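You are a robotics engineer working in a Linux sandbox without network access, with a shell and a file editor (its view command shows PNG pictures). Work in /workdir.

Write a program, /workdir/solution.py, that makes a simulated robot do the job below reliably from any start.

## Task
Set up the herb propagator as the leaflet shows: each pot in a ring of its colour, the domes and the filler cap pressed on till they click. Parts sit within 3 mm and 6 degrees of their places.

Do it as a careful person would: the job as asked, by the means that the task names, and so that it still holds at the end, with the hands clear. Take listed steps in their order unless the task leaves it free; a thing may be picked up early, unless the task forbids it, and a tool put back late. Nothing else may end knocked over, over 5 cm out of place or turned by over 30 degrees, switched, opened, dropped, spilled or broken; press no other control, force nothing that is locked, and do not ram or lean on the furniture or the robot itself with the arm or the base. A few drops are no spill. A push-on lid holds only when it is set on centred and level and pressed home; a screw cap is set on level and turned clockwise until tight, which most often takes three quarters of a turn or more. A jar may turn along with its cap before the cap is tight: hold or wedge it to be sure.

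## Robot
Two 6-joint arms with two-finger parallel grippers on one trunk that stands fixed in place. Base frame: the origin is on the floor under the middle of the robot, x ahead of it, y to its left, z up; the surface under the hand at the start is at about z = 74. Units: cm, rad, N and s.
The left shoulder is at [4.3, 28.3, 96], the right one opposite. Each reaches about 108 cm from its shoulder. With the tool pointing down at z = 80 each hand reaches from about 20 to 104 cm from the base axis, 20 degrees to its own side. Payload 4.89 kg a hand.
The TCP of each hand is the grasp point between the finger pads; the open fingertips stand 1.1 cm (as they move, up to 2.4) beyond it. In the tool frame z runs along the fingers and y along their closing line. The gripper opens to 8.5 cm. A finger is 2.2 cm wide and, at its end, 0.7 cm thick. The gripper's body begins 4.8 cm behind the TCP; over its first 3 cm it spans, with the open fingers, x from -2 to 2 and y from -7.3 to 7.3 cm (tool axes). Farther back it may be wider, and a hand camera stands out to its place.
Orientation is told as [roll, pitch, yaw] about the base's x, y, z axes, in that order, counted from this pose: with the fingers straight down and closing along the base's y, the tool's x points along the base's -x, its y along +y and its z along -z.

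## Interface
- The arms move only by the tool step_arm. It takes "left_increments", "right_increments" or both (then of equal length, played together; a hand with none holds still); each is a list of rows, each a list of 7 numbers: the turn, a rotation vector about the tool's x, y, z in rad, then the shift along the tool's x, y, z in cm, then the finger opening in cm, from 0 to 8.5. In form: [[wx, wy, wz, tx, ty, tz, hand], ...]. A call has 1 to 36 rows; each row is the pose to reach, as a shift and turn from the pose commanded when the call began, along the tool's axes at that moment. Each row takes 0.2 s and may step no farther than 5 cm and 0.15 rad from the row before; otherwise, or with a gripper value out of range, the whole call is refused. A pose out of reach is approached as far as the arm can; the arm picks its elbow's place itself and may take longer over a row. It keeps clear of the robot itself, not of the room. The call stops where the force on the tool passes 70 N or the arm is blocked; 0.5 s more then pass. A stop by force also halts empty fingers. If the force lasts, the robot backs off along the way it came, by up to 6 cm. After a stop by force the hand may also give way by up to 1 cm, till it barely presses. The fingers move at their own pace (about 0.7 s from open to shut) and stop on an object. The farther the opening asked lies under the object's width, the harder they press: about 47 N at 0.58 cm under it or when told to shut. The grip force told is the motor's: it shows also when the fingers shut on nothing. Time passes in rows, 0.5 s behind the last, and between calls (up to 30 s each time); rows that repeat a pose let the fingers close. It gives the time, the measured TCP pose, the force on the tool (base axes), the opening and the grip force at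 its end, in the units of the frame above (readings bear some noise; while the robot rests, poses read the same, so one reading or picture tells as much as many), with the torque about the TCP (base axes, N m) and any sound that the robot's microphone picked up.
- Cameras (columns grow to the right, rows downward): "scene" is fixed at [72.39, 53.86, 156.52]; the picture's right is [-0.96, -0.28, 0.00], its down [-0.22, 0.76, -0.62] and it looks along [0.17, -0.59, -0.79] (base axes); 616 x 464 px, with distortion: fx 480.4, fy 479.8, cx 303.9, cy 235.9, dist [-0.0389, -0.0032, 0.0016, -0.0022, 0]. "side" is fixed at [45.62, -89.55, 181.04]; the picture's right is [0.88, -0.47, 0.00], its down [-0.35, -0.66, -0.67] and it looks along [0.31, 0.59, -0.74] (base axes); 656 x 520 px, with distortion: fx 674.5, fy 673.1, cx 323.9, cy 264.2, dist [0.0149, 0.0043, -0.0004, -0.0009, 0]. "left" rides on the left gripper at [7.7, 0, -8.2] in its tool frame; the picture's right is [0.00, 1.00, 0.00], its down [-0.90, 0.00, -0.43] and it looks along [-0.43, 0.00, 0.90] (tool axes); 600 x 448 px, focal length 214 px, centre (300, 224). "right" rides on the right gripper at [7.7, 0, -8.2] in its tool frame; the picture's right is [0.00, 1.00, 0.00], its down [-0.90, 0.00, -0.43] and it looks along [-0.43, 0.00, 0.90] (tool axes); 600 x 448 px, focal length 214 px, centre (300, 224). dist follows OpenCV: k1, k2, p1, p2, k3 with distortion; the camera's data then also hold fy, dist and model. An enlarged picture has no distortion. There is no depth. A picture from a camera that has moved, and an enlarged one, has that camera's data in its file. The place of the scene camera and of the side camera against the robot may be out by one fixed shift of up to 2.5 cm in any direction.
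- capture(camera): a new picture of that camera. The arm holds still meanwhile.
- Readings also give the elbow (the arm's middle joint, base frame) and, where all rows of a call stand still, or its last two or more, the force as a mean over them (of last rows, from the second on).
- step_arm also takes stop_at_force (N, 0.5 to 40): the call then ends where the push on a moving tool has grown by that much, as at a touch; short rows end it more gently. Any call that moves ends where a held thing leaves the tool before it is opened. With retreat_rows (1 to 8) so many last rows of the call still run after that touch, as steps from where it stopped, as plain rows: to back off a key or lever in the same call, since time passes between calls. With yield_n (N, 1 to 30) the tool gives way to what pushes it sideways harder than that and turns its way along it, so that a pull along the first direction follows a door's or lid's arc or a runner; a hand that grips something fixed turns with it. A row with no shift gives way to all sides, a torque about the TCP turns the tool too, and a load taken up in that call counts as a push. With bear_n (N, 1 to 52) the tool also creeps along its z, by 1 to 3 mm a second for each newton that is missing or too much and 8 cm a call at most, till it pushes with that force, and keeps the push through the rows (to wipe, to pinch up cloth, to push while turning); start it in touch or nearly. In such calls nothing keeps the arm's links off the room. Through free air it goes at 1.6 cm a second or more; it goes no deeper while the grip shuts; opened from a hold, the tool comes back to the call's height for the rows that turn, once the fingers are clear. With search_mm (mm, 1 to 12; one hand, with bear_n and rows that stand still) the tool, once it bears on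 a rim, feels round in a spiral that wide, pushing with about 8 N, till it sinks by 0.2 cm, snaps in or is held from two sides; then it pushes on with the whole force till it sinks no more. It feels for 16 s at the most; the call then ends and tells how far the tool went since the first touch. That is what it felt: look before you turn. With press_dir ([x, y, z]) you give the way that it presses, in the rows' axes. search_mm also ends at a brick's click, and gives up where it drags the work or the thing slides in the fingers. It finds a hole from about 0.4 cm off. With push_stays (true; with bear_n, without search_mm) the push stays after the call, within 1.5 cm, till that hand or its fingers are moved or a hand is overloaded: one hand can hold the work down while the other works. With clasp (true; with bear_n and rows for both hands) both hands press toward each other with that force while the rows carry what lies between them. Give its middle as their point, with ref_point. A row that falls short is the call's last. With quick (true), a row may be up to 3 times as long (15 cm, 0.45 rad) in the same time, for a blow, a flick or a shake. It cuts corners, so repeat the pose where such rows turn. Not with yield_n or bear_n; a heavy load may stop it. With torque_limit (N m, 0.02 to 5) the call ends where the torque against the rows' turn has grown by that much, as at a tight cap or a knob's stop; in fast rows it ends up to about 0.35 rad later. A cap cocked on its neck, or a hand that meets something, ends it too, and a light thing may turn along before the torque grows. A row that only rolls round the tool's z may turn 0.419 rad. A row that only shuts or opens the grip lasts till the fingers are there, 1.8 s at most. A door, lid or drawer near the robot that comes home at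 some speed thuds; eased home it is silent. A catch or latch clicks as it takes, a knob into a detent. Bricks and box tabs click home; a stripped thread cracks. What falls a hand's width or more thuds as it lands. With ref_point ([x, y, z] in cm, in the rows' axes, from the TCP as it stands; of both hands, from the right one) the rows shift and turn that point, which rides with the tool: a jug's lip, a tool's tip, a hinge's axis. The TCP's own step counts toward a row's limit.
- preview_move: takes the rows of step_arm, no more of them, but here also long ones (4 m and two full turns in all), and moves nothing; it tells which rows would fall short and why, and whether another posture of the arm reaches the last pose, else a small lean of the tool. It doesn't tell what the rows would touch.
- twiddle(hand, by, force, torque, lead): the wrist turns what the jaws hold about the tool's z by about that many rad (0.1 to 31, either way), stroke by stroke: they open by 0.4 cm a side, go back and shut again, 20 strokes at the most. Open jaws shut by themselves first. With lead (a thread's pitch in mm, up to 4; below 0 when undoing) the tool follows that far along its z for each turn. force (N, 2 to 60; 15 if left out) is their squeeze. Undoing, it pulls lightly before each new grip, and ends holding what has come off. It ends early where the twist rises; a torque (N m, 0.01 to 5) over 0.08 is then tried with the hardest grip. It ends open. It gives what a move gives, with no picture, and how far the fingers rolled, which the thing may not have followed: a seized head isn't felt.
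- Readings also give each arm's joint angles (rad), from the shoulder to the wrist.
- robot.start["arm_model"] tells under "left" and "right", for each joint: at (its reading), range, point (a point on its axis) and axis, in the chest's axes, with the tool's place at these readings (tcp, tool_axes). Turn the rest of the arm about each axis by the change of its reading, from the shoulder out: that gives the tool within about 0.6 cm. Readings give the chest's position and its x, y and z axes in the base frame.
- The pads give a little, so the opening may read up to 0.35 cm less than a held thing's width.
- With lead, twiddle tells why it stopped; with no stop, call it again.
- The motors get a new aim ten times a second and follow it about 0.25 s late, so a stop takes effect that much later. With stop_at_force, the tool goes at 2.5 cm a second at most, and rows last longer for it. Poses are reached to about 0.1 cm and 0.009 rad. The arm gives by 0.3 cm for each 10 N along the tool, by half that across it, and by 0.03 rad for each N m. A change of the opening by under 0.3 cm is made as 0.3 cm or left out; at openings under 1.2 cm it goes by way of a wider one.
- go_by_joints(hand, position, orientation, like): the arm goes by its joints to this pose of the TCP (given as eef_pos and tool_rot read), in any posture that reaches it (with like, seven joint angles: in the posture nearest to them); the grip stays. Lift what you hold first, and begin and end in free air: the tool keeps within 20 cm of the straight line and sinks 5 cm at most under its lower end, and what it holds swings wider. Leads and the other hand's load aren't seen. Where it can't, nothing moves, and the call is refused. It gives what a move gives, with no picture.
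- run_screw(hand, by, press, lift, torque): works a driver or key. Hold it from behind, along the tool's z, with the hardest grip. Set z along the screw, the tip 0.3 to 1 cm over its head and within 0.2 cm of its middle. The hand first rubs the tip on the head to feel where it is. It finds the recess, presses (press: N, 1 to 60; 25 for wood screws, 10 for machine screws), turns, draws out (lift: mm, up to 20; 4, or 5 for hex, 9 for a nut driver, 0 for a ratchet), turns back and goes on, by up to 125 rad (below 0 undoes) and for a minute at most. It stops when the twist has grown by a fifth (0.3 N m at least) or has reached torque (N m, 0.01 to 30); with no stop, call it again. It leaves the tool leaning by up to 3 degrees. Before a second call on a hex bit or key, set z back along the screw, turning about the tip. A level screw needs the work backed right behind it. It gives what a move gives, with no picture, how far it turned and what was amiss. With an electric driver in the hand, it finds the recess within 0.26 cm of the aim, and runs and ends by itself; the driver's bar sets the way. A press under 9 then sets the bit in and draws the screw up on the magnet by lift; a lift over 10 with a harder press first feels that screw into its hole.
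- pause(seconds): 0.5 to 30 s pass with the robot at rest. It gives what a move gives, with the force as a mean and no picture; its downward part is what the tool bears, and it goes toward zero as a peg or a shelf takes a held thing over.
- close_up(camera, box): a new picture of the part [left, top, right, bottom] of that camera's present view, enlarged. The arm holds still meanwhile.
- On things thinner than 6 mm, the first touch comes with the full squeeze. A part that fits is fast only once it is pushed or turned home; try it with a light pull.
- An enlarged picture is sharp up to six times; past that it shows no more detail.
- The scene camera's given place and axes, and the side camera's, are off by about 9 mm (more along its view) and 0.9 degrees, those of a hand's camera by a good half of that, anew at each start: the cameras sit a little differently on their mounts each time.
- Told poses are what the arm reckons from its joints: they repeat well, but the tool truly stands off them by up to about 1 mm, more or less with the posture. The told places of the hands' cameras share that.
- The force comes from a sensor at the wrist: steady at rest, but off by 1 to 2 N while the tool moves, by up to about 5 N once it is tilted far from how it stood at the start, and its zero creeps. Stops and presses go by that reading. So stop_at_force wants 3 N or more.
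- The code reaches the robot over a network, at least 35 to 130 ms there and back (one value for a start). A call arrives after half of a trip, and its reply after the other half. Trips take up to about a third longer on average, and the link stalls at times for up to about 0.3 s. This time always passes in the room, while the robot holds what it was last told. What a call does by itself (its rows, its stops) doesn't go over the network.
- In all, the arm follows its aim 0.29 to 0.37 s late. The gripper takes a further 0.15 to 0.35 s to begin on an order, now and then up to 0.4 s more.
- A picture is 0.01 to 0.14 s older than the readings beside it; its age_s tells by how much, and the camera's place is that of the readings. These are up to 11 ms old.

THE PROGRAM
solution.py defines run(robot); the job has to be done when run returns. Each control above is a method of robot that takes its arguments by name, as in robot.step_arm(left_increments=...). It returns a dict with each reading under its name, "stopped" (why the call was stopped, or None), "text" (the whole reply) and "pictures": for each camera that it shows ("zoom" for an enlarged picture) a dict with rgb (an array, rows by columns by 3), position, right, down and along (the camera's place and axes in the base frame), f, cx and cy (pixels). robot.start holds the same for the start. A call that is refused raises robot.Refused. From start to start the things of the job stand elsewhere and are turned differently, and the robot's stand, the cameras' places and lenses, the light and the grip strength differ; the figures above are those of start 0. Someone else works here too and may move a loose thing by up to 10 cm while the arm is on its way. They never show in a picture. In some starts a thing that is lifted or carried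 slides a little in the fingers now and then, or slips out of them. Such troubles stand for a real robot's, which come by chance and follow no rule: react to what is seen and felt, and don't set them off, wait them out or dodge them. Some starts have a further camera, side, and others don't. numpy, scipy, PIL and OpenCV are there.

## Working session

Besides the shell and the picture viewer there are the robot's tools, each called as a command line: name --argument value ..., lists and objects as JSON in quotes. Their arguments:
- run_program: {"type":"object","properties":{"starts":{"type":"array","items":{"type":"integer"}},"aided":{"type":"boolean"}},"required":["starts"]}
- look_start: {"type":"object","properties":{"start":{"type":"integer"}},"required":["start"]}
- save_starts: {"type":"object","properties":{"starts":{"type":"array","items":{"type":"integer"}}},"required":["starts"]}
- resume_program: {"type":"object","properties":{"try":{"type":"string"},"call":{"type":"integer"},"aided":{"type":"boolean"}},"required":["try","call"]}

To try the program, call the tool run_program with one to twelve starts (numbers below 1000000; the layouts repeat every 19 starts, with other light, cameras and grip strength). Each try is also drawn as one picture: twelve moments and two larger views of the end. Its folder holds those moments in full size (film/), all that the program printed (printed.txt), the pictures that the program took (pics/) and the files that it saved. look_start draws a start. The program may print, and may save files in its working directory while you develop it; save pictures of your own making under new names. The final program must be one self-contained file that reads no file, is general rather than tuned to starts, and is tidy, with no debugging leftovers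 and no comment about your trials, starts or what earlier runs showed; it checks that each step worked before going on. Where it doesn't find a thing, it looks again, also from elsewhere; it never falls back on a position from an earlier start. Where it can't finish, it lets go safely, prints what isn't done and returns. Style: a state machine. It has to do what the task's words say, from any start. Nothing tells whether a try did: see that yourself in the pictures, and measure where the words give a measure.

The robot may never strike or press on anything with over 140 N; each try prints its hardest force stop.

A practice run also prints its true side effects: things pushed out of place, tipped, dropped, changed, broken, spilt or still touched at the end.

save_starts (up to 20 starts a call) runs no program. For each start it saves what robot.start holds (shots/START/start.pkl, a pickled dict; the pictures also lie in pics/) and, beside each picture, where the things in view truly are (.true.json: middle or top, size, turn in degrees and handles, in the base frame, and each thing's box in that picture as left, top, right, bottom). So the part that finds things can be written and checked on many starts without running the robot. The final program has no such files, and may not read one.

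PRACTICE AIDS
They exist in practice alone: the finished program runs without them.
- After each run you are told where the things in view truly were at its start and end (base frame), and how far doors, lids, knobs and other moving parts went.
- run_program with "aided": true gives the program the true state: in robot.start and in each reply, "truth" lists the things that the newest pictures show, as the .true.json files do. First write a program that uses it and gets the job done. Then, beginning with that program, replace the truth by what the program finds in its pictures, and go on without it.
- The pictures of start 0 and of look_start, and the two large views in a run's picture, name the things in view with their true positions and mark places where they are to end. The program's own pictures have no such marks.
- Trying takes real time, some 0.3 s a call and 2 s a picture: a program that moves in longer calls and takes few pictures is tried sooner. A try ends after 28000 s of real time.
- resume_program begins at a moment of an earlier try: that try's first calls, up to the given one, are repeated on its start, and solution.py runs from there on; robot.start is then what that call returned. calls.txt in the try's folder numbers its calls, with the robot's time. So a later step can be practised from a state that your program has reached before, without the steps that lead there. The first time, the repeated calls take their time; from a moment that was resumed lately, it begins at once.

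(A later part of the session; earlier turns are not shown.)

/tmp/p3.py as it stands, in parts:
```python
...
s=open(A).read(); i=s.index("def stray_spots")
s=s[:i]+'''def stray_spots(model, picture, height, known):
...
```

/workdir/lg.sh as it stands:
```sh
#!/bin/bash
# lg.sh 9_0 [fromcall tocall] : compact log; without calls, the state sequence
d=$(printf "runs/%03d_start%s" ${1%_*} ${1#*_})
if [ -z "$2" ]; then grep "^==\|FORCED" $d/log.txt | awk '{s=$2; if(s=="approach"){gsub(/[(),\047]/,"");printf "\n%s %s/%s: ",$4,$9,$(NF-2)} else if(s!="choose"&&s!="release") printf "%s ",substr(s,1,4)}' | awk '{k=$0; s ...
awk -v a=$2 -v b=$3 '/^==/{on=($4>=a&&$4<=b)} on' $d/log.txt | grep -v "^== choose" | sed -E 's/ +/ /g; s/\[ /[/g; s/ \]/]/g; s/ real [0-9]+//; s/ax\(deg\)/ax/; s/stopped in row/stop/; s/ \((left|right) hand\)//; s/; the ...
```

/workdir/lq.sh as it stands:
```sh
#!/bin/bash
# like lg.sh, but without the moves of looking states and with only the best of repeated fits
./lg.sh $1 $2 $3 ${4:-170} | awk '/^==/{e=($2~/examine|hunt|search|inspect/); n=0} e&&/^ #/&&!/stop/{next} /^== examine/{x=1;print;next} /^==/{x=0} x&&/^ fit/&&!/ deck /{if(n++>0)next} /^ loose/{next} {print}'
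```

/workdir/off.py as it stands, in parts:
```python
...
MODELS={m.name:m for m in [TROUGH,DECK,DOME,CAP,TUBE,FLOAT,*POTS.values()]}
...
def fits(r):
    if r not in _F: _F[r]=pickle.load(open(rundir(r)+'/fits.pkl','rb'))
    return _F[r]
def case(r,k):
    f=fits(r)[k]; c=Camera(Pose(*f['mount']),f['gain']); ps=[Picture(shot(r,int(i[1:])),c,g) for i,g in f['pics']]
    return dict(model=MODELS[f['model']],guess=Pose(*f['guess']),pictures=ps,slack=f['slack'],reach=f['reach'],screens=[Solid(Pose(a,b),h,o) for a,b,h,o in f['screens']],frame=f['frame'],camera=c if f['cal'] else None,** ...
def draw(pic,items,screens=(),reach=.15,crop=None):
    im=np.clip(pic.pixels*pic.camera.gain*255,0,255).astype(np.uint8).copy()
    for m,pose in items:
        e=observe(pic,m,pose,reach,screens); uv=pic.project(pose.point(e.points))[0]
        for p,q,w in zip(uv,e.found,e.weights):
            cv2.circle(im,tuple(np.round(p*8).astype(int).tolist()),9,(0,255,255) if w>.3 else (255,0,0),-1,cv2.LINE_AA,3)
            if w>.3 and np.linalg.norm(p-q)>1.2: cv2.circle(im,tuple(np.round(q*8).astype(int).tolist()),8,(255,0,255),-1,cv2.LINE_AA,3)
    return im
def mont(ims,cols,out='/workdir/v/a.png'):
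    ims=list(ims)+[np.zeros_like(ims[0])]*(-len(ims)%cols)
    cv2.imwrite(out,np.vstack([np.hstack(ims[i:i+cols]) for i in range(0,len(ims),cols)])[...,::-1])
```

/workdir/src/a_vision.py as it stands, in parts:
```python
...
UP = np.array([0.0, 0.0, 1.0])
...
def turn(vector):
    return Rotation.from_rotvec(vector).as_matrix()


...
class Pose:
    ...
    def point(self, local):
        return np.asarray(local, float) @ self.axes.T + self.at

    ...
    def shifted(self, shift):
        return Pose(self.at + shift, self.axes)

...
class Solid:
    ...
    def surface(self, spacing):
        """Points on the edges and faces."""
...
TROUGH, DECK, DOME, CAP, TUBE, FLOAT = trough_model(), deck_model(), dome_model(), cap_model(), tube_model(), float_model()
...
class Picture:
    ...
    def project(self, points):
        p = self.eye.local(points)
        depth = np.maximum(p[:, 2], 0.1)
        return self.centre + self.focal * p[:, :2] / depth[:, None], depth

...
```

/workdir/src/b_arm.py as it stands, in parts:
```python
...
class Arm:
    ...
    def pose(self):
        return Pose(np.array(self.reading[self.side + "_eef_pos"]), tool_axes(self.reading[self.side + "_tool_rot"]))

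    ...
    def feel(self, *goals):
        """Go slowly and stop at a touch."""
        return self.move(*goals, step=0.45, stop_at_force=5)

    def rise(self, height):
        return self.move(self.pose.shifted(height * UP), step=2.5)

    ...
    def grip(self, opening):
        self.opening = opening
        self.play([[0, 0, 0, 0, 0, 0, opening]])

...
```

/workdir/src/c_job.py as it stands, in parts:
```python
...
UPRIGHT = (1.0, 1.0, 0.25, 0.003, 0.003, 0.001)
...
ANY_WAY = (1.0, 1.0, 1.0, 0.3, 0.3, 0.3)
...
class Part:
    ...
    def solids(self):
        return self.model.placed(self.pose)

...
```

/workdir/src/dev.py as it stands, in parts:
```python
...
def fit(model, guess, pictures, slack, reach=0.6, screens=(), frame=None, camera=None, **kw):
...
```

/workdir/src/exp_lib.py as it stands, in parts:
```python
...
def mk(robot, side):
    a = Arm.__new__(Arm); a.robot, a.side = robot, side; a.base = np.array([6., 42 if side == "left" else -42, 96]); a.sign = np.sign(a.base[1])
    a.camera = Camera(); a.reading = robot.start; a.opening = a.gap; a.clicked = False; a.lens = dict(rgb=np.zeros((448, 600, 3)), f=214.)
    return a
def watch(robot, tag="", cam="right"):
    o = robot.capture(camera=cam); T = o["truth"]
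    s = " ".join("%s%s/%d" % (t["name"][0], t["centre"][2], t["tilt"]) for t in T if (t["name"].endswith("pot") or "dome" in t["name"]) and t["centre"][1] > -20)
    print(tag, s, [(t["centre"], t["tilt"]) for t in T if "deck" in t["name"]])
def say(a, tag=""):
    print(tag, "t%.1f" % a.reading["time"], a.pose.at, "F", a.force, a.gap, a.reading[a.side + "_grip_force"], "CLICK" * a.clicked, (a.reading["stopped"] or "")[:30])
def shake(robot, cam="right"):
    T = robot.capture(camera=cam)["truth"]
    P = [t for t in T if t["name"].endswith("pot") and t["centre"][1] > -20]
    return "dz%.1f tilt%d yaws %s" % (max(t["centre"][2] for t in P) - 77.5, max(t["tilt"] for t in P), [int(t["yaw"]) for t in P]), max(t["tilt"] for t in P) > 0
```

```bash
cd /workdir && python - <<'E'
exec(open('off.py').read())
r='19_5'; last=None
for k,f in enumerate(fits(r)):
    if 118<=k<=195:
        T=f['truth']
        if T==last: continue
        last=T
        pots=sorted([t for t in T if t['name'].endswith('pot') and t['centre'][2]>77.2 and t['centre'][0]<95 and abs(t['centre'][1])<20],key=lambda t:round(t['centre'][1]/7.6)*100+round(t['centre'][0]/4))
        domes=[t for t in T if 'dome' in t['name'] and abs(t['centre'][1])<20]
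        print(k,f['state'][:4],f['model'][:6],f['pics'][-1][0],' '.join('%s%d/%.1f/%d'%(t['name'][0],t['yaw'],t['centre'][2],t['tilt']) for t in pots),'|',' '.join('%s/%d'%(np.round(t['centre'],1).tolist(),t['tilt']) for t in domes))
E
./lq.sh 19_5 195 300 150 | grep -v "fit" | head -70
```

```text
118 chec orange p97 p-69/77.5/0 p-176/77.5/0 y20/77.5/0 o-115/77.5/0 o30/77.5/0 | 
121 alig deck p101 p-69/77.5/0 p-176/77.5/0 y-168/82.3/5 y20/77.5/0 o-115/77.5/0 o30/77.5/0 | 
123 chec deck p103 p-69/77.5/0 p-176/77.5/0 y-168/77.5/0 y20/77.5/0 o-115/77.5/0 o30/77.5/0 | 
130 hunt deck p108 p-69/77.5/0 p-175/77.5/0 y-168/77.5/0 y20/77.5/0 o-115/77.5/0 o30/77.5/0 | 
142 alig deck p120 p-69/77.5/0 p-175/77.5/0 y-168/77.5/0 y20/77.5/0 o-115/77.5/0 o30/77.5/0 | [88.6, 7.4, 84.3]/0
144 chec deck p122 p-69/77.5/0 p-175/77.5/0 y-168/77.5/0 y20/77.5/0 o-115/77.5/0 o30/77.5/0 | [88.8, 7.4, 82.1]/0
146 appr dome p124 p-69/77.5/0 p-175/77.5/0 y-168/77.5/0 y20/77.5/0 o-115/77.5/0 o30/77.5/0 | [88.8, 7.4, 82.0]/0
149 alig deck p127 p-69/77.5/0 p-175/77.5/0 y-168/77.5/0 y20/77.5/0 o-115/77.5/0 o30/77.5/0 | [88.7, -0.2, 84.6]/0 [88.8, 7.4, 82.0]/0
151 chec deck p129 p-37/77.7/3 p-160/77.5/0 y-92/79.2/12 y15/77.5/0 o-77/78.3/10 o42/77.5/0 | [88.8, -0.5, 82.1]/0 [88.7, 7.1, 82.0]/0
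152 chec dome p130 p-29/77.5/0 p-160/77.5/0 y-78/78.6/25 y15/77.5/0 o-46/77.6/3 o46/77.5/0 | [88.9, -0.5, 82.1]/0 [88.5, 7.2, 82.0]/0
153 appr dome p132 p-35/77.5/0 p-163/77.5/0 y-74/77.5/0 y15/77.5/0 o-68/79.2/39 o46/77.5/0 | [88.8, -0.5, 82.0]/0 [88.5, 7.0, 82.0]/0
155 alig deck p134 p-35/77.5/0 p-163/77.5/0 y-74/77.5/0 y15/77.5/0 o-68/79.2/39 o46/77.5/0 | [81.2, 6.8, 84.4]/0 [88.8, -0.5, 82.0]/0 [88.5, 7.0, 82.0]/0
156 alig dome p135 p-35/77.5/0 p-163/77.5/0 y-74/77.5/0 y15/77.5/0 o-68/79.2/39 o46/77.5/0 | [81.1, 6.7, 84.4]/0 [88.8, -0.5, 82.0]/0 [88.5, 7.0, 82.0]/0
157 alig deck p136 p-35/77.5/0 p-163/77.5/0 y-74/77.5/0 y15/77.5/0 o-68/79.2/40 o46/77.5/0 | [81.4, 6.7, 84.6]/0 [88.8, -0.5, 82.0]/0 [88.5, 7.0, 82.0]/0
159 insp deck p138 p-35/77.5/0 p-163/77.5/0 y-74/77.5/0 y15/77.5/0 o-68/79.2/40 o46/77.5/0 | [88.8, -0.5, 82.0]/0 [88.5, 7.0, 82.0]/0
182 alig deck p150 p-34/77.5/0 p-163/77.5/0 y-73/77.5/0 y15/77.5/0 o-174/82.4/1 o46/77.5/0 | [88.8, -0.5, 82.0]/0 [88.6, 7.1, 82.0]/0
183 alig orange p151 p-34/77.5/0 p-163/77.5/0 y-73/77.5/0 y15/77.5/0 o-174/82.4/1 o46/77.5/0 | [88.8, -0.5, 82.0]/0 [88.6, 7.1, 82.0]/0
184 chec deck p152 p-34/77.5/0 p-163/77.5/0 y-73/77.5/0 y15/77.5/0 o-174/77.5/0 o46/77.5/0 | [88.8, -0.5, 82.0]/0 [88.6, 7.1, 82.0]/0
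188 alig deck p157 p-34/77.5/0 p-163/77.5/0 y-73/77.5/0 y15/77.5/0 o-174/77.5/0 o46/77.5/0 | [81.1, 6.8, 84.6]/1 [88.8, -0.5, 82.0]/0 [88.6, 7.1, 82.0]/0
190 chec deck p159 p-63/78.0/12 p176/79.4/4 y-59/77.5/0 y14/78.5/18 o-109/77.7/3 o41/77.6/3 | [71.7, 1.2, 76.3]/145 [88.9, 0.1, 82.8]/18 [89.2, 6.3, 82.1]/3
191 chec dome p160 p-51/77.6/3 p179/77.8/6 y-81/78.0/11 y17/77.7/5 o-100/77.6/2 o43/77.5/1 | [71.7, 1.2, 76.3]/145 [90.2, -1.1, 82.2]/5 [89.2, 6.1, 82.0]/1
192 insp deck p161 p-55/77.5/0 p173/77.5/0 y-73/77.5/0 y16/77.5/0 o-131/77.5/0 o46/77.5/0 | [71.7, 1.2, 76.3]/145 [89.9, -1.4, 82.0]/0 [89.2, 6.1, 82.0]/0
== examine call 196 t 334 ('yellow pot', 'in the front yellow ring', 1)
 clues [('yellow pot', [112.8, -51.5, 76.5]), ('yellow pot', [112.2, -51.5, 76.5])]
== approach call 202 t 342 ('orange pot', 'in the front orange ring', 0)
 grip right cost 4.83 pick [0 0.9 2.62] put [0. 0.9 -2.43] [111.77 -46.05 74.34] lean 0 
 #203 357s r 36rows [109.12 -46.53 86.26] [-0.78 0.36 1.49] F [-0.5, -1.5, 0.6] gap 6.07 0.1 
 #204 360s r 9rows [110.33 -45.32 85.09] [0 0.9 2.62] F [0.1, -0.2, -0.3] gap 6.07 0.1 
== grasp call 206 t 360 ('orange pot', 'in the front orange ring', 0)
 #207 364s r 16rows [110.17 -45.1 79.14] [0.01 0.9 2.62] F [-0.3, -1.1, -0.3] gap 6.07 0.0 
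 #209 366s r 1rows [110.17 -45.1 79.15] [0.01 0.9 2.62] F [-0.7, -1.2, 0.2] gap 4.81 16.3 
== carry call 209 t 366 ('orange pot', 'in the front orange ring', 1)
 #210 367s r 5rows [110.2 -45.12 88.6] [0.01 0.9 2.62] F [-0.3, -1.3, -0.9] gap 4.81 16.7 
 #211 375s r 36rows [85.27 -2.7 88.68] [0.75 0.36 -1.41] F [-0.6, -1.3, 0.8] gap 4.81 16.3 
 #212 378s r 11rows [80.18 6.24 84.85] [0.01 0.9 -2.44] F [-0.5, -1.0, 1.2] gap 4.81 16.1 
== align call 212 t 378 ('orange pot', 'in the front orange ring', 1)
== insert call 214 t 378 ('orange pot', 'in the front orange ring', 1)
 #215 382s r 16rows [80.13 6.19 79.95] [0. 0.9 -2.44] F [-0.6, -0.6, 2.2] gap 4.81 15.7 ['stop 16: touch
 #216 384s r 1rows [80.12 6.19 79.95] [0.01 0.9 -2.44] F [-0.2, -0.8, 1.5] gap 6.07 0.0 
 #217 385s r 4rows [80.13 6.19 85.76] [0.01 0.9 -2.44] F [-0.6, -0.9, -0.6] gap 6.07 0.0 
== check call 217 t 385 ('orange pot', 'in the front orange ring', 1)
== approach call 219 t 385 ('yellow pot', 'in the front yellow ring', 1)
 grip right cost 2.24 pick [0.15 0.96 -2.71] put [0 -0.6 0.01] [115.57 -49.69 76.31] lean 90 
 #220 391s r 18rows [110.4 -51.23 84.43] [0.15 0.97 -2.71] F [-0.4, -1.3, 1.1] gap 6.07 0.0 
== grasp call 222 t 391 ('yellow pot', 'in the front yellow ring', 1)
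 #223 395s r 19rows [110.3 -51.14 77.56] [0.16 0.96 -2.71] F [-0.4, -1.5, 1.1] gap 6.07 0.0 
 #225 397s r 1rows [110.29 -51.15 77.55] [0.16 0.96 -2.71] F [-0.6, -1.4, 0.9] gap 4.76 16.3 
== carry call 225 t 397 ('yellow pot', 'in the front yellow ring', 2)
 #226 399s r 5rows [110.28 -51.23 87.08] [0.16 0.96 -2.71] F [-0.4, -0.3, 0.2] gap 4.76 16.3 
 #227 405s r 26rows [80.16 -0.38 85.46] [0.01 -0.59 0.01] F [-1.1, -0.6, 1.5] gap 4.71 19.9 
== align call 227 t 405 ('yellow pot', 'in the front yellow ring', 2)
== insert call 229 t 405 ('yellow pot', 'in the front yellow ring', 2)
 #230 409s r 16rows [80.3 -0.34 80.73] [0. -0.52 0.02] F [-0.8, -0.2, 2.4] gap 4.71 20.0 ['stop 16: touch
 #231 410s r 1rows [80.3 -0.34 80.73] [0. -0.52 0.02] F [-0.5, -0.5, 1.0] gap 6.12 0.0 
 #232 412s r 4rows [80.25 -0.33 85.79] [0. -0.52 0.02] F [-0.3, -0.7, 0.8] gap 6.12 0.1 
== check call 232 t 412 ('yellow pot', 'in the front yellow ring', 2)
== approach call 234 t 412 ('dome', 'on the pot in the back orange ring', 0)
 grip right cost 1.50 pick [0 0.4 -2.01] put [0. 0.4 -2.26] [76.07 -42.14 74.34] lean 0 
 #235 419s r 21rows [75.6 -42.88 84.47] [-0.01 0.4 -2.01] F [0.1, 0.1, 1.3] gap 6.12 0.1 
== grasp call 237 t 419 ('dome', 'on the pot in the back orange ring', 0)
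 #238 424s r 19rows [75.71 -42.82 77.52] [0. 0.4 -2.01] F [-0.1, -0.1, 1.2] gap 6.12 0.1 
 #240 425s r 1rows [75.71 -42.82 77.55] [0. 0.4 -2.01] F [-0.2, -0.4, 2.1] gap 4.76 12.0 
== carry call 240 t 425 ('dome', 'on the pot in the back orange ring', 1)
 #241 427s r 5rows [75.7 -42.82 86.62] [0. 0.4 -2.01] F [0.0, -0.7, -0.1] gap 4.76 12.0 
 #242 430s r 10rows [82.4 -16.33 85.08] [-0.25 -0.2 -2.04] F [1.3, 0.3, -1.3] gap 4.76 11.8 
 #243 431s r 1rows [82.38 -16.33 85.06] [-0.25 -0.2 -2.04] F [1.5, 0.5, -1.2] gap 6.39 0.1 
 FORCED DROP dome
== lost call 243 t 431 ('dome', 'on the pot in the back orange ring', 1)
 #244 432s r 3rows [82.41 -16.31 89.04] [-0.25 -0.2 -2.04] F [1.9, 0.0, -1.7] gap 6.39 0.1 
== hunt call 244 t 432 ('dome', 'on the pot in the back orange ring', 1)
== examine call 250 t 435 ('dome', 'on the pot in the back orange ring', 1)
 clues [('dome', [85.5, -12.2, 76.5]), ('dome', [90.0, -12.0, 76.5])]
== approach call 257 t 444 ('dome', 'on the pot in the back orange ring', 1)
 grip right cost 1.32 pick [0 0.4 -2.79] put [0. 0.4 -2.35] [76.04 -33.53 74.34] lean 0 
 #258 453s r 8rows [75.37 -33.88 84.39] [0 0.4 -2.79] F [-0.7, -0.3, 0.8] gap 6.21 0.1 
== grasp call 260 t 453 ('dome', 'on the pot in the back orange ring', 1)
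 #261 458s r 19rows [75.25 -33.86 77.57] [0 0.4 -2.79] F [-0.1, -0.6, 1.7] gap 6.21 0.1 
 #263 459s r 1rows [75.25 -33.87 77.59] [0 0.4 -2.79] F [-0.2, -0.7, 1.7] gap 4.76 13.8 
== carry call 263 t 459 ('dome', 'on the pot in the back orange ring', 2)
 #264 461s r 6rows [75.21 -33.78 88.98] [0 0.4 -2.79] F [-0.7, -0.4, -0.1] gap 4.76 14.6 
 #265 465s r 13rows [87.97 6.76 85.11] [0 0.4 -2.35] F [0.1, -0.6, 0.6] gap 4.88 18.2 
== align call 265 t 465 ('dome', 'on the pot in the back orange ring', 2)
== insert call 267 t 465 ('dome', 'on the pot in the back orange ring', 2)
 #268 467s r 8rows [88.03 6.7 83.2] [0 0.4 -2.35] F [-0.6, 0.2, 1.5] gap 4.92 20.2 
 #269 468s r 1rows [88.04 6.7 83.23] [0. 0.39 -2.34] F [-0.2, -0.6, 1.1] gap 6.23 0.1 
 #270 470s r 4rows [88.04 6.72 89.19] [0. 0.39 -2.34] F [-0.3, -0.2, 0.6] gap 6.23 0.0 
== check call 270 t 470 ('dome', 'on the pot in the back orange ring', 2)
== press call 272 t 470 ('dome', 'on the pot in the back orange ring', 2)
 #273 472s r 2rows [88.58 7.3 89.05] [0. 0.41 -2.45] F [-0.6, -1.0, 0.4] gap 0.0 34.6 
 #274 473s r 1rows [88.58 7.3 89.05] [0. 0.41 -2.45] F [-0.5, -1.1, 0.4] gap 0.0 34.0 
 #275 475s r 9rows [88.59 7.31 87.14] [0. 0.4 -2.44] F [-0.6, -0.3, 2.0] gap 0.0 32.8 ['stop 9: touch
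 #276 477s r 4rows [88.61 7.32 87.1] [0. 0.41 -2.44] F [-1.6, -0.9, 15.8] gap 0.0 32.6 
```

```bash
cd /workdir && ./lg.sh 19_5 276 299 200 | cut -c1-175; echo ......; ./lg.sh 19_5 362 368 200 | cut -c1-175
```

```text
== approach call 278 t 480 ('dome', 'on the pot in the back yellow ring', 0)
 grip right cost 1.22 pick [0. 0.2 -2.79] put [0. 0.2 -2.52] [76.03 -24.98 74.34] lean 0 
 #279 486s r 12rows [75.55 -25.12 84.3] [0 0.2 -2.79] F [-0.1, -1.2, 0.7] gap 6.12 0.0 
 fit146 dome p124 s0.89 [83.66 -24.93 74.34] d [-0.09 0.07 0.] ax [0. 0] [48 0 0]/[48 0 0] ERR [-0.04 -0.03 -0.06] tilt 0 
 fit147 dome p125 s0.89 [76.11 -24.93 74.5] d [0.08 0.05 0.15] ax [0. 0.] [48 0 0]/[48 0 0] ERR [0.01 -0.03 0.1] tilt 0 
== grasp call 281 t 486 ('dome', 'on the pot in the back yellow ring', 0)
 #282 491s r 19rows [75.77 -25.03 77.49] [0. 0.2 -2.8] F [-0.2, -0.6, 1.1] gap 6.12 0.1 
 fit148 dome p126 s0.89 [76.09 -24.92 74.44] d [-0.02 0.01 -0.06] ax [0. 0.] [48 15 0]/[48 15 0] ERR [-0.01 -0.02 0.04] tilt 0 
 #284 493s r 1rows [75.76 -25.04 77.51] [0. 0.2 -2.8] F [0.2, -0.5, 1.2] gap 4.76 12.7 
== carry call 284 t 493 ('dome', 'on the pot in the back yellow ring', 1)
 #285 495s r 6rows [75.73 -25.03 89.53] [0. 0.2 -2.8] F [-0.1, -0.5, 0.1] gap 4.76 11.7 
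 #286 497s r 10rows [88.37 -0.43 85.31] [0. 0.2 -2.52] F [0.3, 0.2, 0.8] gap 4.88 15.3 
== align call 286 t 497 ('dome', 'on the pot in the back yellow ring', 1)
 fit149 deck p127 s0.95 [85.13 -3.04 77.77] d [-0.04 0 -0.08] ax [0 0.1] yaw -89.48 ERR [-0.07 -0.04 0.02] tilt 0 yaw -90.0 
 fit150 dome p128 s0.88 [88.65 -0.24 82.19] d [0.02 0.03 0.02] ax [0 0.2] [47 15 0]/[48 15 0] ERR [-0.05 -0.03 -0.01] tilt 0 
== insert call 288 t 497 ('dome', 'on the pot in the back yellow ring', 1)
 #289 500s r 8rows [88.39 -0.42 83.] [0. 0.2 -2.52] F [0.3, -0.4, 0.6] gap 4.92 19.2 
 #290 502s r 1rows [88.41 -0.46 83.01] [0.01 0.2 -2.52] F [0.0, -0.1, 0.5] gap 6.16 0.1 
 #291 503s r 4rows [88.36 -0.49 89.04] [0.01 0.2 -2.52] F [0.2, -0.8, 0.4] gap 6.16 0.0 
== check call 291 t 503 ('dome', 'on the pot in the back yellow ring', 1)
 fit151 deck p129 s0.89 [85.3 -3.45 77.79] d [0.17 -0.41 -0.06] ax [0 0.] yaw -87.93 ERR [-0.1 -0.05 -0.06] tilt 0 yaw -88.0 
 fit152 dome p130 s0.89 [88.79 -0.5 79.7] d [0.02 0.06 0.11] ax [0 0.1] [48 5 0]/[48 5 0] ERR [-0.11 0. 0] tilt 0 
== press call 293 t 503 ('dome', 'on the pot in the back yellow ring', 1)
 #294 505s r 2rows [88.84 -0.48 89.09] [0. 0.3 -2.52] F [0.4, -0.7, 1.1] gap 0.0 27.9 
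 #295 506s r 1rows [88.84 -0.48 89.09] [0. 0.3 -2.52] F [0.4, -0.6, 1.1] gap 0.0 28.0 
 #296 508s r 9rows [88.89 -0.4 87.13] [0 0.31 -2.54] F [-0.5, -0.4, 3.0] gap 0.0 31.1 ['stop 9: touch
 #297 510s r 4rows [88.89 -0.4 87.1] [0 0.31 -2.54] F [0.7, 0.0, 16.4] gap 0.0 32.5 
 #298 511s r 3rows [88.87 -0.41 86.96] [0. 0.31 -2.53] F [-1.5, -1.2, 29.1] gap 0.0 33.0 ['heard: snap']
 #299 513s r 6rows [88.92 -0.41 89.06] [0 0.3 -2.54] F [-0.3, -0.4, 0.4] gap 0.0 28.4 
== approach call 299 t 513 ('dome', 'on the pot in the front orange ring', 0)
 grip right cost 1.16 pick [0 0.2 -3.05] put [0. 0.2 -2.49] [83.69 -42.16 74.34] lean 0 
 #300 518s r 14rows [83.22 -42.19 84.36] [0 0.2 -3.06] F [0.3, -0.2, 0.6] gap 6.16 0.1 
 fit153 dome p132 s0.89 [83.72 -42.13 74.48] d [0.03 0.02 0.14] ax [0 0] [48 0 0]/[48 0 0] ERR [0.02 -0.03 0.08] tilt 0 
......
== carry call 362 t 626 ('dome', 'on the pot in the front orange ring', 2)
 #363 628s r 6rows [83.39 -42.14 89.48] [0.01 0.19 -3.08] F [0.0, 0.2, 0.1] gap 4.76 11.6 
 #364 631s r 14rows [80.84 6.57 85.2] [0.01 0.21 -2.5] F [0.4, -0.5, 0.8] gap 4.88 14.7 
== align call 364 t 631 ('dome', 'on the pot in the front orange ring', 2)
 fit188 deck p157 s0.94 [85.37 -3.48 77.8] d [0.01 -0.02 -0.05] ax [0. 0.1] yaw -87.89 ERR [-0.03 -0.08 0.05] tilt 0 yaw -88.0 
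 fit189 dome p158 s0.89 [81.13 6.75 82.15] d [-0.04 -0.01 0.] ax [-0.2 0.2] [48 15 0]/[48 15 0] ERR [0.02 -0.04 -0.05] tilt 1 
== insert call 366 t 631 ('dome', 'on the pot in the front orange ring', 2)
 #367 634s r 8rows [81.01 6.49 83.04] [0.01 0.21 -2.5] F [0.0, -0.4, 1.1] gap 4.92 18.8 
 #368 635s r 1rows [81.02 6.48 83.03] [0. 0.2 -2.5] F [-0.3, 0.2, 0.5] gap 6.21 0.0 
 #369 637s r 4rows [81.05 6.49 89.15] [0. 0.2 -2.5] F [0.1, -0.4, -0.2] gap 6.21 0.0 
```

```bash
cd /workdir && cat exp.sh src/exp_lib.py; echo ----; cat e2.py | head -50; sed -n '286,292p' runs/019_start5/calls.txt | cut -c1-160
```

```text
#!/bin/sh
cd /workdir; cat src/a_vision.py src/b_arm.py src/exp_lib.py $1 > solution.py; python -m py_compile solution.py

np.set_printoptions(precision=2, suppress=True, linewidth=200)
def mk(robot, side):
    a = Arm.__new__(Arm); a.robot, a.side = robot, side; a.base = np.array([6., 42 if side == "left" else -42, 96]); a.sign = np.sign(a.base[1])
    a.camera = Camera(); a.reading = robot.start; a.opening = a.gap; a.clicked = False; a.lens = dict(rgb=np.zeros((448, 600, 3)), f=214.)
    return a
def watch(robot, tag="", cam="right"):
    o = robot.capture(camera=cam); T = o["truth"]
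    s = " ".join("%s%s/%d" % (t["name"][0], t["centre"][2], t["tilt"]) for t in T if (t["name"].endswith("pot") or "dome" in t["name"]) and t["centre"][1] > -20)
    print(tag, s, [(t["centre"], t["tilt"]) for t in T if "deck" in t["name"]])
def say(a, tag=""):
    print(tag, "t%.1f" % a.reading["time"], a.pose.at, "F", a.force, a.gap, a.reading[a.side + "_grip_force"], "CLICK" * a.clicked, (a.reading["stopped"] or "")[:30])
def shake(robot, cam="right"):
    T = robot.capture(camera=cam)["truth"]
    P = [t for t in T if t["name"].endswith("pot") and t["centre"][1] > -20]
    return "dz%.1f tilt%d yaws %s" % (max(t["centre"][2] for t in P) - 77.5, max(t["tilt"] for t in P), [int(t["yaw"]) for t in P]), max(t["tilt"] for t in P) > 0
----
CAL={'9_1': [([7.171753362855029, 0.29934463236245823, -8.645147379433965], [[0.0052671075337163, -0.9019424420852996, -0.4318241409919485], [0.9999860763661959, 0.004890392279036951, 0.0019827095344029807], [0.0003234995656035571, -0.4318285715750674, 0.9019556419910394]], [1.0830589532852173, 1.0619055032730103, 1.0537824630737305]), ([7.943979778157178, -0.12095947350321463, -6.943310619223848], [[-0.016665633818895395, -0.9040806292666623, -0.4270368513772675], [0.9998609993017421, -0.014860461847722672, -0.007559679159453392], [0.0004885946540691948, -0.427103479801404, 0.9042026204434467]], [1.0541269779205322, 1.028878927230835, 1.0052568912506104])], '9_3': [([7.8066734444272186, 0.2595901569645766, -9.202155678529673], [[-0.006279947675815947, -0.9006460919219808, -0.43450797387718], [0.9999754707365438, -0.007003835942910116, 6.486379724701452e-05], [-0.0031016418904197857, -0.4344969083753622, 0.9006679834599627]], [1.1146948337554932, 1.0413448810577393, 1.0031787157058716]), ([8.71126170357098, -0.2431587232259903, -9.014420071776907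], [[-0.006009884498986605, -0.901806734595918, -0.4320977837547379], [0.9999787154582607, -0.006517259710452283, -0.00030652294071428516], [-0.0025396690247961886, -0.4320904289188941, 0.9018267080309444]], [1.2492955923080444, 1.175528883934021, 1.1635830402374268])]}

import pickle
def run(robot):
    j = Job(robot); T = robot.start["truth"]
    r = "9_1" if abs([t for t in T if "trough" in t["name"]][0]["yaw"] + 90) < 1 else "9_3"
    for a, c in zip(j.arms, CAL[r]): a.camera.mount, a.camera.gain, a.camera.calibrated = Pose(np.array(c[0]), np.array(c[1])), np.array(c[2], np.float32), True
    def kind(nm): return POTS[nm.split()[0]] if nm.endswith("pot") else DOME if "dome" in nm else CAP if "cap" in nm else TUBE if "tube" in nm else FLOAT if "float" in nm else None
    tr = [t for t in T if "trough" in t["name"]][0]; j.base = place(*tr["centre"][:2], 77.8, np.radians(tr["yaw"]))
    j.loose = [Part(kind(t["name"]), place(*t["centre"][:2], t["foot_top_z"][0])) for t in T if kind(t["name"])]
    rng = np.random.default_rng(int(r[-1])); data = []
    def snap(tag, pts=None):
        raw = {}
        class R:
            def capture(s, **k): raw.update(robot.capture(**k)); return raw
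            def close_up(s, **k): raw.update(robot.close_up(**k)); return raw
        j.arm.robot = R(); j.arm.look(pts); j.arm.robot = robot
        data.append(dict(tag=tag, shot=list(raw["pictures"].values())[0], gap=j.arm.gap, cal=CAL[r][j.arm is j.arms[1]], truth=raw["truth"])); return raw["truth"]
    order = [p for p in j.loose if p.model in (CAP, TUBE, FLOAT)] + [p for p in j.loose if p.model is DOME] + [p for p in j.loose if p.model in POTS.values() and p.pose.at[0] < 103]
    for n, p in enumerate(order):
        a = j.arms[int(p.pose.at[1] < 0)]; j.take_arm(a); m = p.model
        g = plan_grip(a, m, p.pose, p.pose, j.obstacles(), [], j.floor)
        if not g: continue
        goal = p.pose @ g.tool; j.travel(j.hover_over(m, p.pose, goal), m.width + FINGER_PLAY); a.feel(goal); a.grip(m.width - m.squeeze)
        if not a.holds(m): a.grip(8.5); a.rise(10); continue
        a.rise(8 + 2 * (m in (TUBE, FLOAT))); j.loose.remove(p)
        at = a.pose.at + (np.array([-3, -3.0, 0]) if m is not DOME else np.array([-9., 0, 0]) * (n % 2))
        a.move(Pose(at, tool_axes([rng.uniform(-.5, .5), rng.uniform(.3, 1.0), tool_angles(a.pose.axes)[2]]))); a.grip(8.5); robot.pause(seconds=1.5)
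        spot = np.r_[at[:2], 74.]; j.travel(a.vantage(spot, 32., -2.7, .4), 8.5); T = snap("over%d" % n)
        c = [t for t in T if kind(t["name"]) is m and not any(np.hypot(*(q.pose.at[:2] - t["centre"][:2])) < 1 for q in j.loose)]
        if not c: continue
        t = min(c, key=lambda t: np.hypot(*(spot[:2] - t["centre"][:2]))); print(n, t["name"], t["centre"], t["tilt"]); c = np.array(t["centre"])
        if t["tilt"] < 5: continue
        for v in ((-2.7, 0.75), (-2.7, 0.0), (-1.5, 0.2, 0.4)):
            j.travel(a.vantage(c, 22., *v)); snap("%d %s" % (n, m.name), c + 6 * np.vstack([np.eye(3), -np.eye(3)])); data[-1]["t"] = t
    pickle.dump(data, open("data.pkl", "wb"))
def tool_angles(axes): return Rotation.from_matrix(axes @ TOOL_DOWN).as_euler("xyz")
286 497.4 s step_arm
287 497.5 s capture
288 497.7 s close_up
289 500.0 s step_arm
290 501.6 s step_arm
291 503.1 s step_arm
292 503.2 s capture
```

```bash
cd /workdir && sed -i 's/a.lens = dict.*$/a.focal, a.picture_size = 214., np.array([600, 448])/' src/exp_lib.py && cat > e3.py <<'E'

DOWN = 1.90
def run(robot):
    a = mk(robot, "right"); p = a.pose; print(shake(robot))
    for k in (1.2, DOWN):
        a.feel(p.shifted(-k * UP)); say(a, k); robot.pause(seconds=1.0); print(shake(robot))
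    a.grip(6.15); print(shake(robot)); a.rise(6); robot.pause(seconds=2.0); print(shake(robot)); watch(robot)
E
./exp.sh e3.py
```

```text
(no output)
```

resume_program --try "019_start5" --call 288 --aided true

```text
start 5: the program ran to its end; ended at 510 s after 13 calls; force stops 0; side effects: none; picture: runs/020_start5/film.png
truly, at the start (base frame, cm): propagator trough middle [85.0, -3.0, 76.1], turned -90.0 degrees; gauge tube middle [83.0, 19.3, 78.2], turned -90.0 degrees; red-tipped float middle [76.0, 19.3, 79.3], turned -90.0 degrees; pot deck middle [88.5, 32.5, 75.8], turned 0.0 degrees; orange basil pot middle [111.9, -46.1, 76.7], turned 177.0 degrees; orange basil pot middle [95.9, -32.6, 77.1], turned -80.0 degrees; yellow parsley pot middle [90.9, -40.3, 77.1], turned 5.0 degrees; yellow parsley pot middle [106.5, -36.1, 76.7], turned 80.0 degrees; purple chive pot middle [98.9, -42.1, 77.1], turned -90.0 degrees; purple chive pot middle [91.3, -24.9, 77.1], turned -90.0 degrees; clear dome middle [83.7, -24.9, 76.8], turned -90.0 degrees; clear dome middle [83.7, -33.5, 76.8], turned -90.0 degrees; blue filler cap middle [90.0, 19.3, 75.6], turned -90.0 degrees; clear dome middle [83.7, -42.1, 76.8], turned -90.0 degrees; clear dome middle [76.1, -24.9, 76.8], turned -90.0 degrees; clear dome middle [76.1, -33.5, 76.8], turned -90.0 degrees
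truly, at the end (base frame, cm): propagator trough middle [85.1, -3.0, 76.1], turned -90.0 degrees; gauge tube middle [83.0, 19.3, 78.2], turned -90.0 degrees; red-tipped float middle [76.0, 19.3, 79.3], turned -90.0 degrees; pot deck middle [85.2, -3.0, 78.8], turned -90.0 degrees; orange basil pot middle [81.5, 7.3, 77.5], turned -115.0 degrees; orange basil pot middle [88.8, 7.4, 77.5], turned 30.0 degrees; yellow parsley pot middle [88.7, -0.2, 77.5], turned 20.0 degrees; yellow parsley pot middle [81.5, -0.3, 77.5], turned -168.0 degrees; purple chive pot middle [81.6, -7.8, 77.5], turned -69.0 degrees; purple chive pot middle [88.8, -7.8, 77.5], turned -175.0 degrees; clear dome middle [83.7, -24.9, 76.8], turned -90.0 degrees; clear dome middle [83.7, -33.5, 76.8], turned -90.0 degrees; blue filler cap middle [81.6, -14.8, 78.2], turned 140.0 degrees; clear dome middle [83.7, -42.1, 76.8], turned -90.0 degrees; clear dome middle [88.8, -0.2, 82.1], turned -74.0 degrees; clear dome middle [88.8, 7.4, 82.0], turned -63.0 degrees
('dz0.0 tilt0 yaws [-115, 30, 20, -168, -69, -175]', False)
1.2 t500.0 [88.38 -0.43 84.07] F [ 0.1 -0.1  0.7] 4.92 0.8  
('dz0.0 tilt0 yaws [-115, 30, 20, -168, -69, -175]', False)
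1.9 t503.1 [88.41 -0.43 83.34] F [0.1 0.3 1.4] 4.92 1.1  
('dz0.0 tilt0 yaws [-115, 30, 20, -168, -69, -175]', False)
('dz0.0 tilt0 yaws [-115, 30, 20, -168, -69, -175]', False)
('dz0.0 tilt0 yaws [-115, 30, 20, -168, -69, -175]', False)
 o77.5/0 o77.5/0 y77.5/0 y77.5/0 p77.5/0 p77.5/0 c82.1/0 c82.0/0 [([85.2, -3.0, 78.8], 0)]
```

```bash
cd /workdir && cat > e3.py <<'E'

def run(robot):
    a = mk(robot, "right"); a.opening = 4.45; p = a.pose
    for k in (1.7, 2.0, 2.31):
        a.feel(p.shifted(-k * UP)); say(a, k); robot.pause(seconds=1.5); print(shake(robot))
    a.grip(6.15); print(shake(robot)); a.rise(6); robot.pause(seconds=2.0); print(shake(robot)); watch(robot)
E
./exp.sh e3.py
```

```text
(no output)
```

resume_program --try "019_start5" --call 288 --aided true

```text
start 5: the program ran to its end; ended at 515 s after 15 calls; force stops 0; side effects: none; picture: runs/021_start5/film.png
truly, at the start (base frame, cm): propagator trough middle [85.0, -3.0, 76.1], turned -90.0 degrees; gauge tube middle [83.0, 19.3, 78.2], turned -90.0 degrees; red-tipped float middle [76.0, 19.3, 79.3], turned -90.0 degrees; pot deck middle [88.5, 32.5, 75.8], turned 0.0 degrees; orange basil pot middle [111.9, -46.1, 76.7], turned 177.0 degrees; orange basil pot middle [95.9, -32.6, 77.1], turned -80.0 degrees; yellow parsley pot middle [90.9, -40.3, 77.1], turned 5.0 degrees; yellow parsley pot middle [106.5, -36.1, 76.7], turned 80.0 degrees; purple chive pot middle [98.9, -42.1, 77.1], turned -90.0 degrees; purple chive pot middle [91.3, -24.9, 77.1], turned -90.0 degrees; clear dome middle [83.7, -24.9, 76.8], turned -90.0 degrees; clear dome middle [83.7, -33.5, 76.8], turned -90.0 degrees; blue filler cap middle [90.0, 19.3, 75.6], turned -90.0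 degrees; clear dome middle [83.7, -42.1, 76.8], turned -90.0 degrees; clear dome middle [76.1, -24.9, 76.8], turned -90.0 degrees; clear dome middle [76.1, -33.5, 76.8], turned -90.0 degrees
truly, at the end (base frame, cm): propagator trough middle [85.0, -3.0, 76.1], turned -90.0 degrees; gauge tube middle [83.0, 19.3, 78.2], turned -90.0 degrees; red-tipped float middle [76.0, 19.3, 79.3], turned -90.0 degrees; pot deck middle [85.0, -3.0, 78.8], turned -90.0 degrees; orange basil pot middle [81.4, 7.4, 77.5], turned -130.0 degrees; orange basil pot middle [88.6, 7.4, 77.5], turned 35.0 degrees; yellow parsley pot middle [88.6, -0.2, 77.5], turned 18.0 degrees; yellow parsley pot middle [81.4, -0.2, 77.5], turned -169.0 degrees; purple chive pot middle [81.5, -7.8, 77.5], turned -29.0 degrees; purple chive pot middle [88.6, -7.9, 77.5], turned -169.0 degrees; clear dome middle [83.7, -24.9, 76.8], turned -90.0 degrees; clear dome middle [83.7, -33.5, 76.8], turned -90.0 degrees; blue filler cap middle [81.4, -14.8, 78.2], turned 140.0 degrees; clear dome middle [83.7, -42.1, 76.8], turned -90.0 degrees; clear dome middle [88.6, -0.2, 82.1], turned -73.0 degrees; clear dome middle [88.6, 7.4, 82.0], turned -59.0 degrees
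1.7 t499.4 [88.39 -0.43 83.55] F [0.  0.  0.9] 4.92 18.8  
('dz0.0 tilt0 yaws [-115, 30, 20, -168, -69, -175]', False)
2.0 t502.7 [88.39 -0.44 83.27] F [ 0.  -0.4  1.2] 4.92 19.1  
('dz0.0 tilt0 yaws [-115, 30, 20, -168, -69, -175]', False)
2.31 t507.1 [88.32 -0.42 82.94] F [-0.2  0.   0.6] 4.92 22.7  
('dz0.0 tilt0 yaws [-130, 35, 18, -169, -29, -169]', False)
('dz0.0 tilt0 yaws [-130, 35, 18, -169, -29, -169]', False)
('dz0.0 tilt0 yaws [-130, 35, 18, -169, -29, -169]', False)
 o77.5/0 o77.5/0 y77.5/0 y77.5/0 p77.5/0 p77.5/0 c82.1/0 c82.0/0 [([85.0, -3.0, 78.8], 0)]
```

```bash
cd /workdir && python - <<'E'
exec(open('off.py').read())
MID={"dome":2.4,"filler cap":1.2,"gauge tube":3.8,"float":4.95,"deck":1.05}
for r in ('19_2','19_3','19_5','19_8'):
    F=fits(r); seen=set(); out=[]
    for k,f in enumerate(F):
        if f['state']=='examine' and len(f['pics'])==3 and f['pics'][0][0] not in seen:
            seen.add(f['pics'][0][0]); G=[(i,g) for i,g in enumerate(F[k:k+7],k) if g['pics']==f['pics']]
            i,g=max(G,key=lambda x:x[1]['score'])
            if g['score']<.4: continue
            m=MODELS[g['model']]; p=Pose(*g['pose']); mid=p.point([0,0,MID.get(m.name,2.7)])
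            key=m.name.split()[0] if 'pot' in m.name else m.name
            T=[t for t in g['truth'] if key in t['name']]; t=min(T,key=lambda t:np.linalg.norm(mid-t['centre'])) if T else None
            low=p.point(np.vstack([s.surface(.6) for s in m.solids[:3]]))[:,2].min()
            out.append('%d %s s%.2f l%.0f/%s e%.1f z%.1f'%(i,m.name[:4],g['score'],np.degrees(p.lean),t and int(t['tilt']),np.linalg.norm(mid-t['centre']) if t else -1,low))
    print(r,' | '.join(out))
E
```

```text
19_2 21 deck s0.89 l16/16 e0.2 z78.2 | 27 fill s0.89 l152/0 e0.6 z74.3 | 30 floa s0.88 l1/1 e0.1 z74.4 | 74 fill s0.50 l120/180 e0.2 z73.0 | 80 fill s0.50 l121/180 e0.1 z73.1 | 88 fill s0.49 l122/180 e0.2 z73.0 | 96 fill s0.50 l121/180 e0.2 z73.0 | 102 fill s0.50 l122/180 e0.2 z73.0 | 109 fill s0.47 l121/180 e0.2 z73.0 | 116 fill s0.50 l121/180 e0.2 z73.0 | 121 fill s0.49 l121/180 e0.2 z73.0 | 128 fill s0.50 l121/180 e0.1 z73.1 | 135 fill s0.50 l121/180 e0.2 z73.0 | 165 yell s0.71 l74/75 e0.2 z73.9 | 193 yell s0.93 l179/180 e0.3 z74.1 | 253 dome s0.97 l144/0 e12.8 z73.6 | 267 dome s0.89 l145/0 e12.8 z73.7 | 273 dome s0.90 l144/0 e12.8 z73.6 | 280 dome s0.89 l145/0 e12.8 z73.6 | 291 dome s0.94 l145/0 e12.8 z73.7 | 298 dome s0.97 l145/0 e12.8 z73.6 | 302 dome s0.94 l145/0 e12.8 z73.6 | 312 dome s0.94 l145/0 e12.8 z73.6 | 316 dome s0.97 l145/0 e12.8 z73.7 | 326 dome s0.97 l145/0 e12.8 z73.6 | 334 dome s0.97 l145/0 e12.8 z73.7 | 338 dome s0.97 l145/0 e12.8 z73.7 | 345 dome s0.91 l145/0 e12.8 z73.6 | 352 dome s0.97 l145/0 e12.8 z73.7 | 362 dome s0.90 l145/0 e12.8 z73.7 | 370 dome s0.91 l145/0 e12.8 z73.6 | 374 dome s0.97 l145/0 e12.8 z73.6 | 382 dome s0.95 l145/0 e12.8 z73.6 | 387 dome s0.90 l145/0 e12.8 z73.6 | 396 dome s0.96 l145/0 e12.8 z73.7 | 402 dome s0.97 l145/0 e12.8 z73.7 | 410 dome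 s0.91 l145/0 e12.8 z73.6 | 418 dome s0.91 l145/0 e12.8 z73.7 | 427 dome s0.89 l145/0 e12.8 z73.7 | 435 dome s0.97 l145/0 e12.8 z73.7 | 441 dome s0.97 l145/0 e12.8 z73.6 | 449 dome s0.92 l145/0 e12.8 z73.6 | 452 dome s0.91 l145/0 e12.8 z73.6 | 459 dome s0.89 l145/0 e12.8 z73.6 | 470 dome s0.97 l145/0 e12.8 z73.7 | 472 dome s0.97 l145/0 e12.8 z73.7 | 483 dome s0.94 l145/0 e12.8 z73.6 | 486 dome s0.92 l145/0 e12.8 z73.7 | 494 dome s0.96 l145/0 e12.8 z73.6 | 500 dome s0.97 l145/0 e12.8 z73.7 | 507 dome s0.97 l145/0 e12.8 z73.6 | 514 dome s0.97 l145/0 e12.8 z73.7 | 523 dome s0.92 l145/0 e12.8 z73.7 | 532 dome s0.93 l145/0 e12.8 z73.6 | 536 dome s0.90 l145/0 e12.8 z73.6 | 542 dome s0.97 l145/0 e12.8 z73.7 | 552 dome s0.96 l145/0 e12.8 z73.7 | 556 dome s0.93 l145/0 e12.8 z73.6 | 566 dome s0.93 l145/0 e12.8 z73.7 | 571 dome s0.92 l145/0 e12.8 z73.7 | 577 dome s0.91 l145/0 e12.8 z73.7 | 584 dome s0.97 l145/0 e12.8 z73.7 | 595 dome s0.93 l145/0 e12.8 z73.7 | 601 dome s0.97 l145/0 e12.8 z73.7 | 608 dome s0.97 l144/0 e12.8 z73.7 | 615 dome s0.95 l145/0 e12.8 z73.7 | 621 dome s0.85 l145/0 e12.8 z73.6 | 632 dome s0.90 l145/0 e12.8 z73.6 | 634 dome s0.96 l145/0 e12.8 z73.7 | 641 dome s0.92 l145/0 e12.8 z73.7 | 652 dome s0.95 l144/0 e12.8 z73.7 | 658 dome s0.97 l145/0 e12.8 z73.7 | 662 dome s0.91 l145/0 e12.8 z73.7 | 670 dome s0.92 l145/0 e12.8 z73.7 | 679 dome s0.97 l145/0 e12.8 z73.7 | 693 gaug s0.87 l66/67 e0.2 z77.5 | 698 fill s0.52 l121/180 e0.2 z73.0 | 708 gaug s0.86 l66/67 e0.2 z77.6 | 711 gaug s0.87 l66/67 e0.2 z77.6 | 717 gaug s0.87 l66/67 e0.2 z77.6 | 733 oran s0.75 l37/38 e0.1 z75.8
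19_3 61 oran s0.97 l0/0 e0.1 z74.5 | 77 oran s0.64 l75/75 e0.1 z77.5 | 96 purp s0.63 l75/75 e0.1 z74.1 | 119 yell s0.76 l74/75 e0.1 z74.1 | 135 purp s0.87 l180/180 e0.0 z74.0 | 174 dome s0.92 l1/0 e0.1 z74.3 | 179 dome s0.92 l1/0 e0.1 z74.4 | 199 dome s0.96 l145/145 e0.1 z74.2 | 214 gaug s0.75 l112/108 e0.2 z74.1 | 250 floa s0.84 l90/90 e0.1 z74.4
19_5 69 purp s0.95 l1/0 e0.1 z74.4 | 84 purp s0.95 l0/0 e0.1 z74.4 | 108 yell s0.76 l90/90 e0.1 z73.9 | 136 dome s0.92 l145/0 e13.4 z77.5 | 167 dome s0.96 l0/0 e0.1 z74.3 | 174 oran s0.72 l40/40 e0.1 z75.8 | 204 dome s0.47 l74/145 e8.3 z80.8 | 211 dome s0.96 l146/145 e8.1 z74.2 | 217 dome s0.91 l145/145 e0.1 z73.8 | 238 dome s0.97 l145/145 e0.0 z74.2 | 286 dome s0.50 l74/0 e7.9 z74.1 | 294 dome s0.83 l171/0 e5.1 z77.9 | 299 dome s0.45 l163/0 e3.8 z76.0 | 306 dome s0.73 l168/0 e5.0 z77.8 | 310 dome s0.77 l168/0 e5.0 z77.8
19_8 66 oran s0.96 l1/0 e0.1 z74.5 | 104 purp s0.86 l179/180 e0.1 z74.0 | 114 purp s0.91 l179/180 e0.1 z74.0 | 123 purp s0.91 l179/180 e0.1 z73.9 | 130 purp s0.92 l179/180 e0.1 z74.0 | 138 purp s0.90 l179/180 e0.1 z73.9 | 142 purp s0.92 l180/180 e0.1 z74.0 | 149 purp s0.91 l179/180 e0.1 z73.9 | 156 purp s0.91 l179/180 e0.1 z73.9 | 163 purp s0.92 l179/180 e0.1 z74.0 | 173 purp s0.92 l179/180 e0.1 z74.0 | 183 dome s0.93 l1/0 e0.9 z74.4 | 188 dome s0.92 l1/0 e1.0 z74.3 | 196 dome s0.93 l179/0 e6.9 z74.1 | 234 dome s0.89 l178/0 e6.9 z74.1 | 262 dome s0.96 l178/0 e6.8 z74.0 | 287 dome s0.91 l178/0 e6.8 z74.1 | 310 dome s0.91 l178/0 e6.8 z74.1 | 337 dome s0.91 l178/0 e6.8 z74.1 | 362 dome s0.94 l178/0 e6.8 z74.1 | 387 dome s0.95 l178/0 e6.7 z74.0 | 415 dome s0.95 l178/0 e6.8 z74.0 | 437 dome s0.91 l179/0 e6.8 z74.1 | 461 dome s0.91 l178/0 e6.8 z74.0 | 487 dome s0.95 l178/0 e6.8 z74.0 | 506 dome s0.95 l146/0 e50.9 z73.8
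```

```bash
cd /workdir && python - <<'E'
exec(open('off.py').read())
ims=[]
for k,lean in ((27,0),(74,180)):
    c=case('19_2',k); f=fits('19_2')[k]; t=[t for t in f['truth'] if 'cap' in t['name']][0]
    ax=turn([0,np.radians(lean),0]); g=Pose(np.array(t['centre'])-ax@[0,0,1.2],ax)
    a=fit(CAP,g,c['pictures'],ANY_WAY,1.0,c['screens']); b=fit(**c); s=fit(CAP,g,c['pictures'],UPRIGHT,1.0,c['screens'])
    print(k,t['centre'],'from truth',round(a.score,2),np.degrees(a.pose.lean).round(),a.matched,a.seen,'| fixed',round(s.score,2),s.matched,s.seen,'| logged',round(b.score,2),b.matched,b.seen)
    for p in c['pictures']:
        im=draw(p,[(CAP,s.pose)],c['screens']); u=p.project(g.point([[0,0,1.2]]))[0][0].astype(int); ims.append(cv2.resize(im[max(u[1]-70,0):u[1]+70,max(u[0]-70,0):u[0]+70],(280,280)))
mont(ims,3)
E
```

```text
27 [90.0, 30.7, 75.6] from truth 0.89 5.0 [51.  0.] [51.  0.] | fixed 0.89 [50.  0.] [50.  0.] | logged 0.89 [49.  2.] [49.  2.]
74 [67.1, -0.5, 75.2] from truth 0.45 165.0 [88.  9.] [200.  10.] | fixed 0.59 [131.   0.] [216.   0.] | logged 0.5 [92. 25.] [161.  68.]
```

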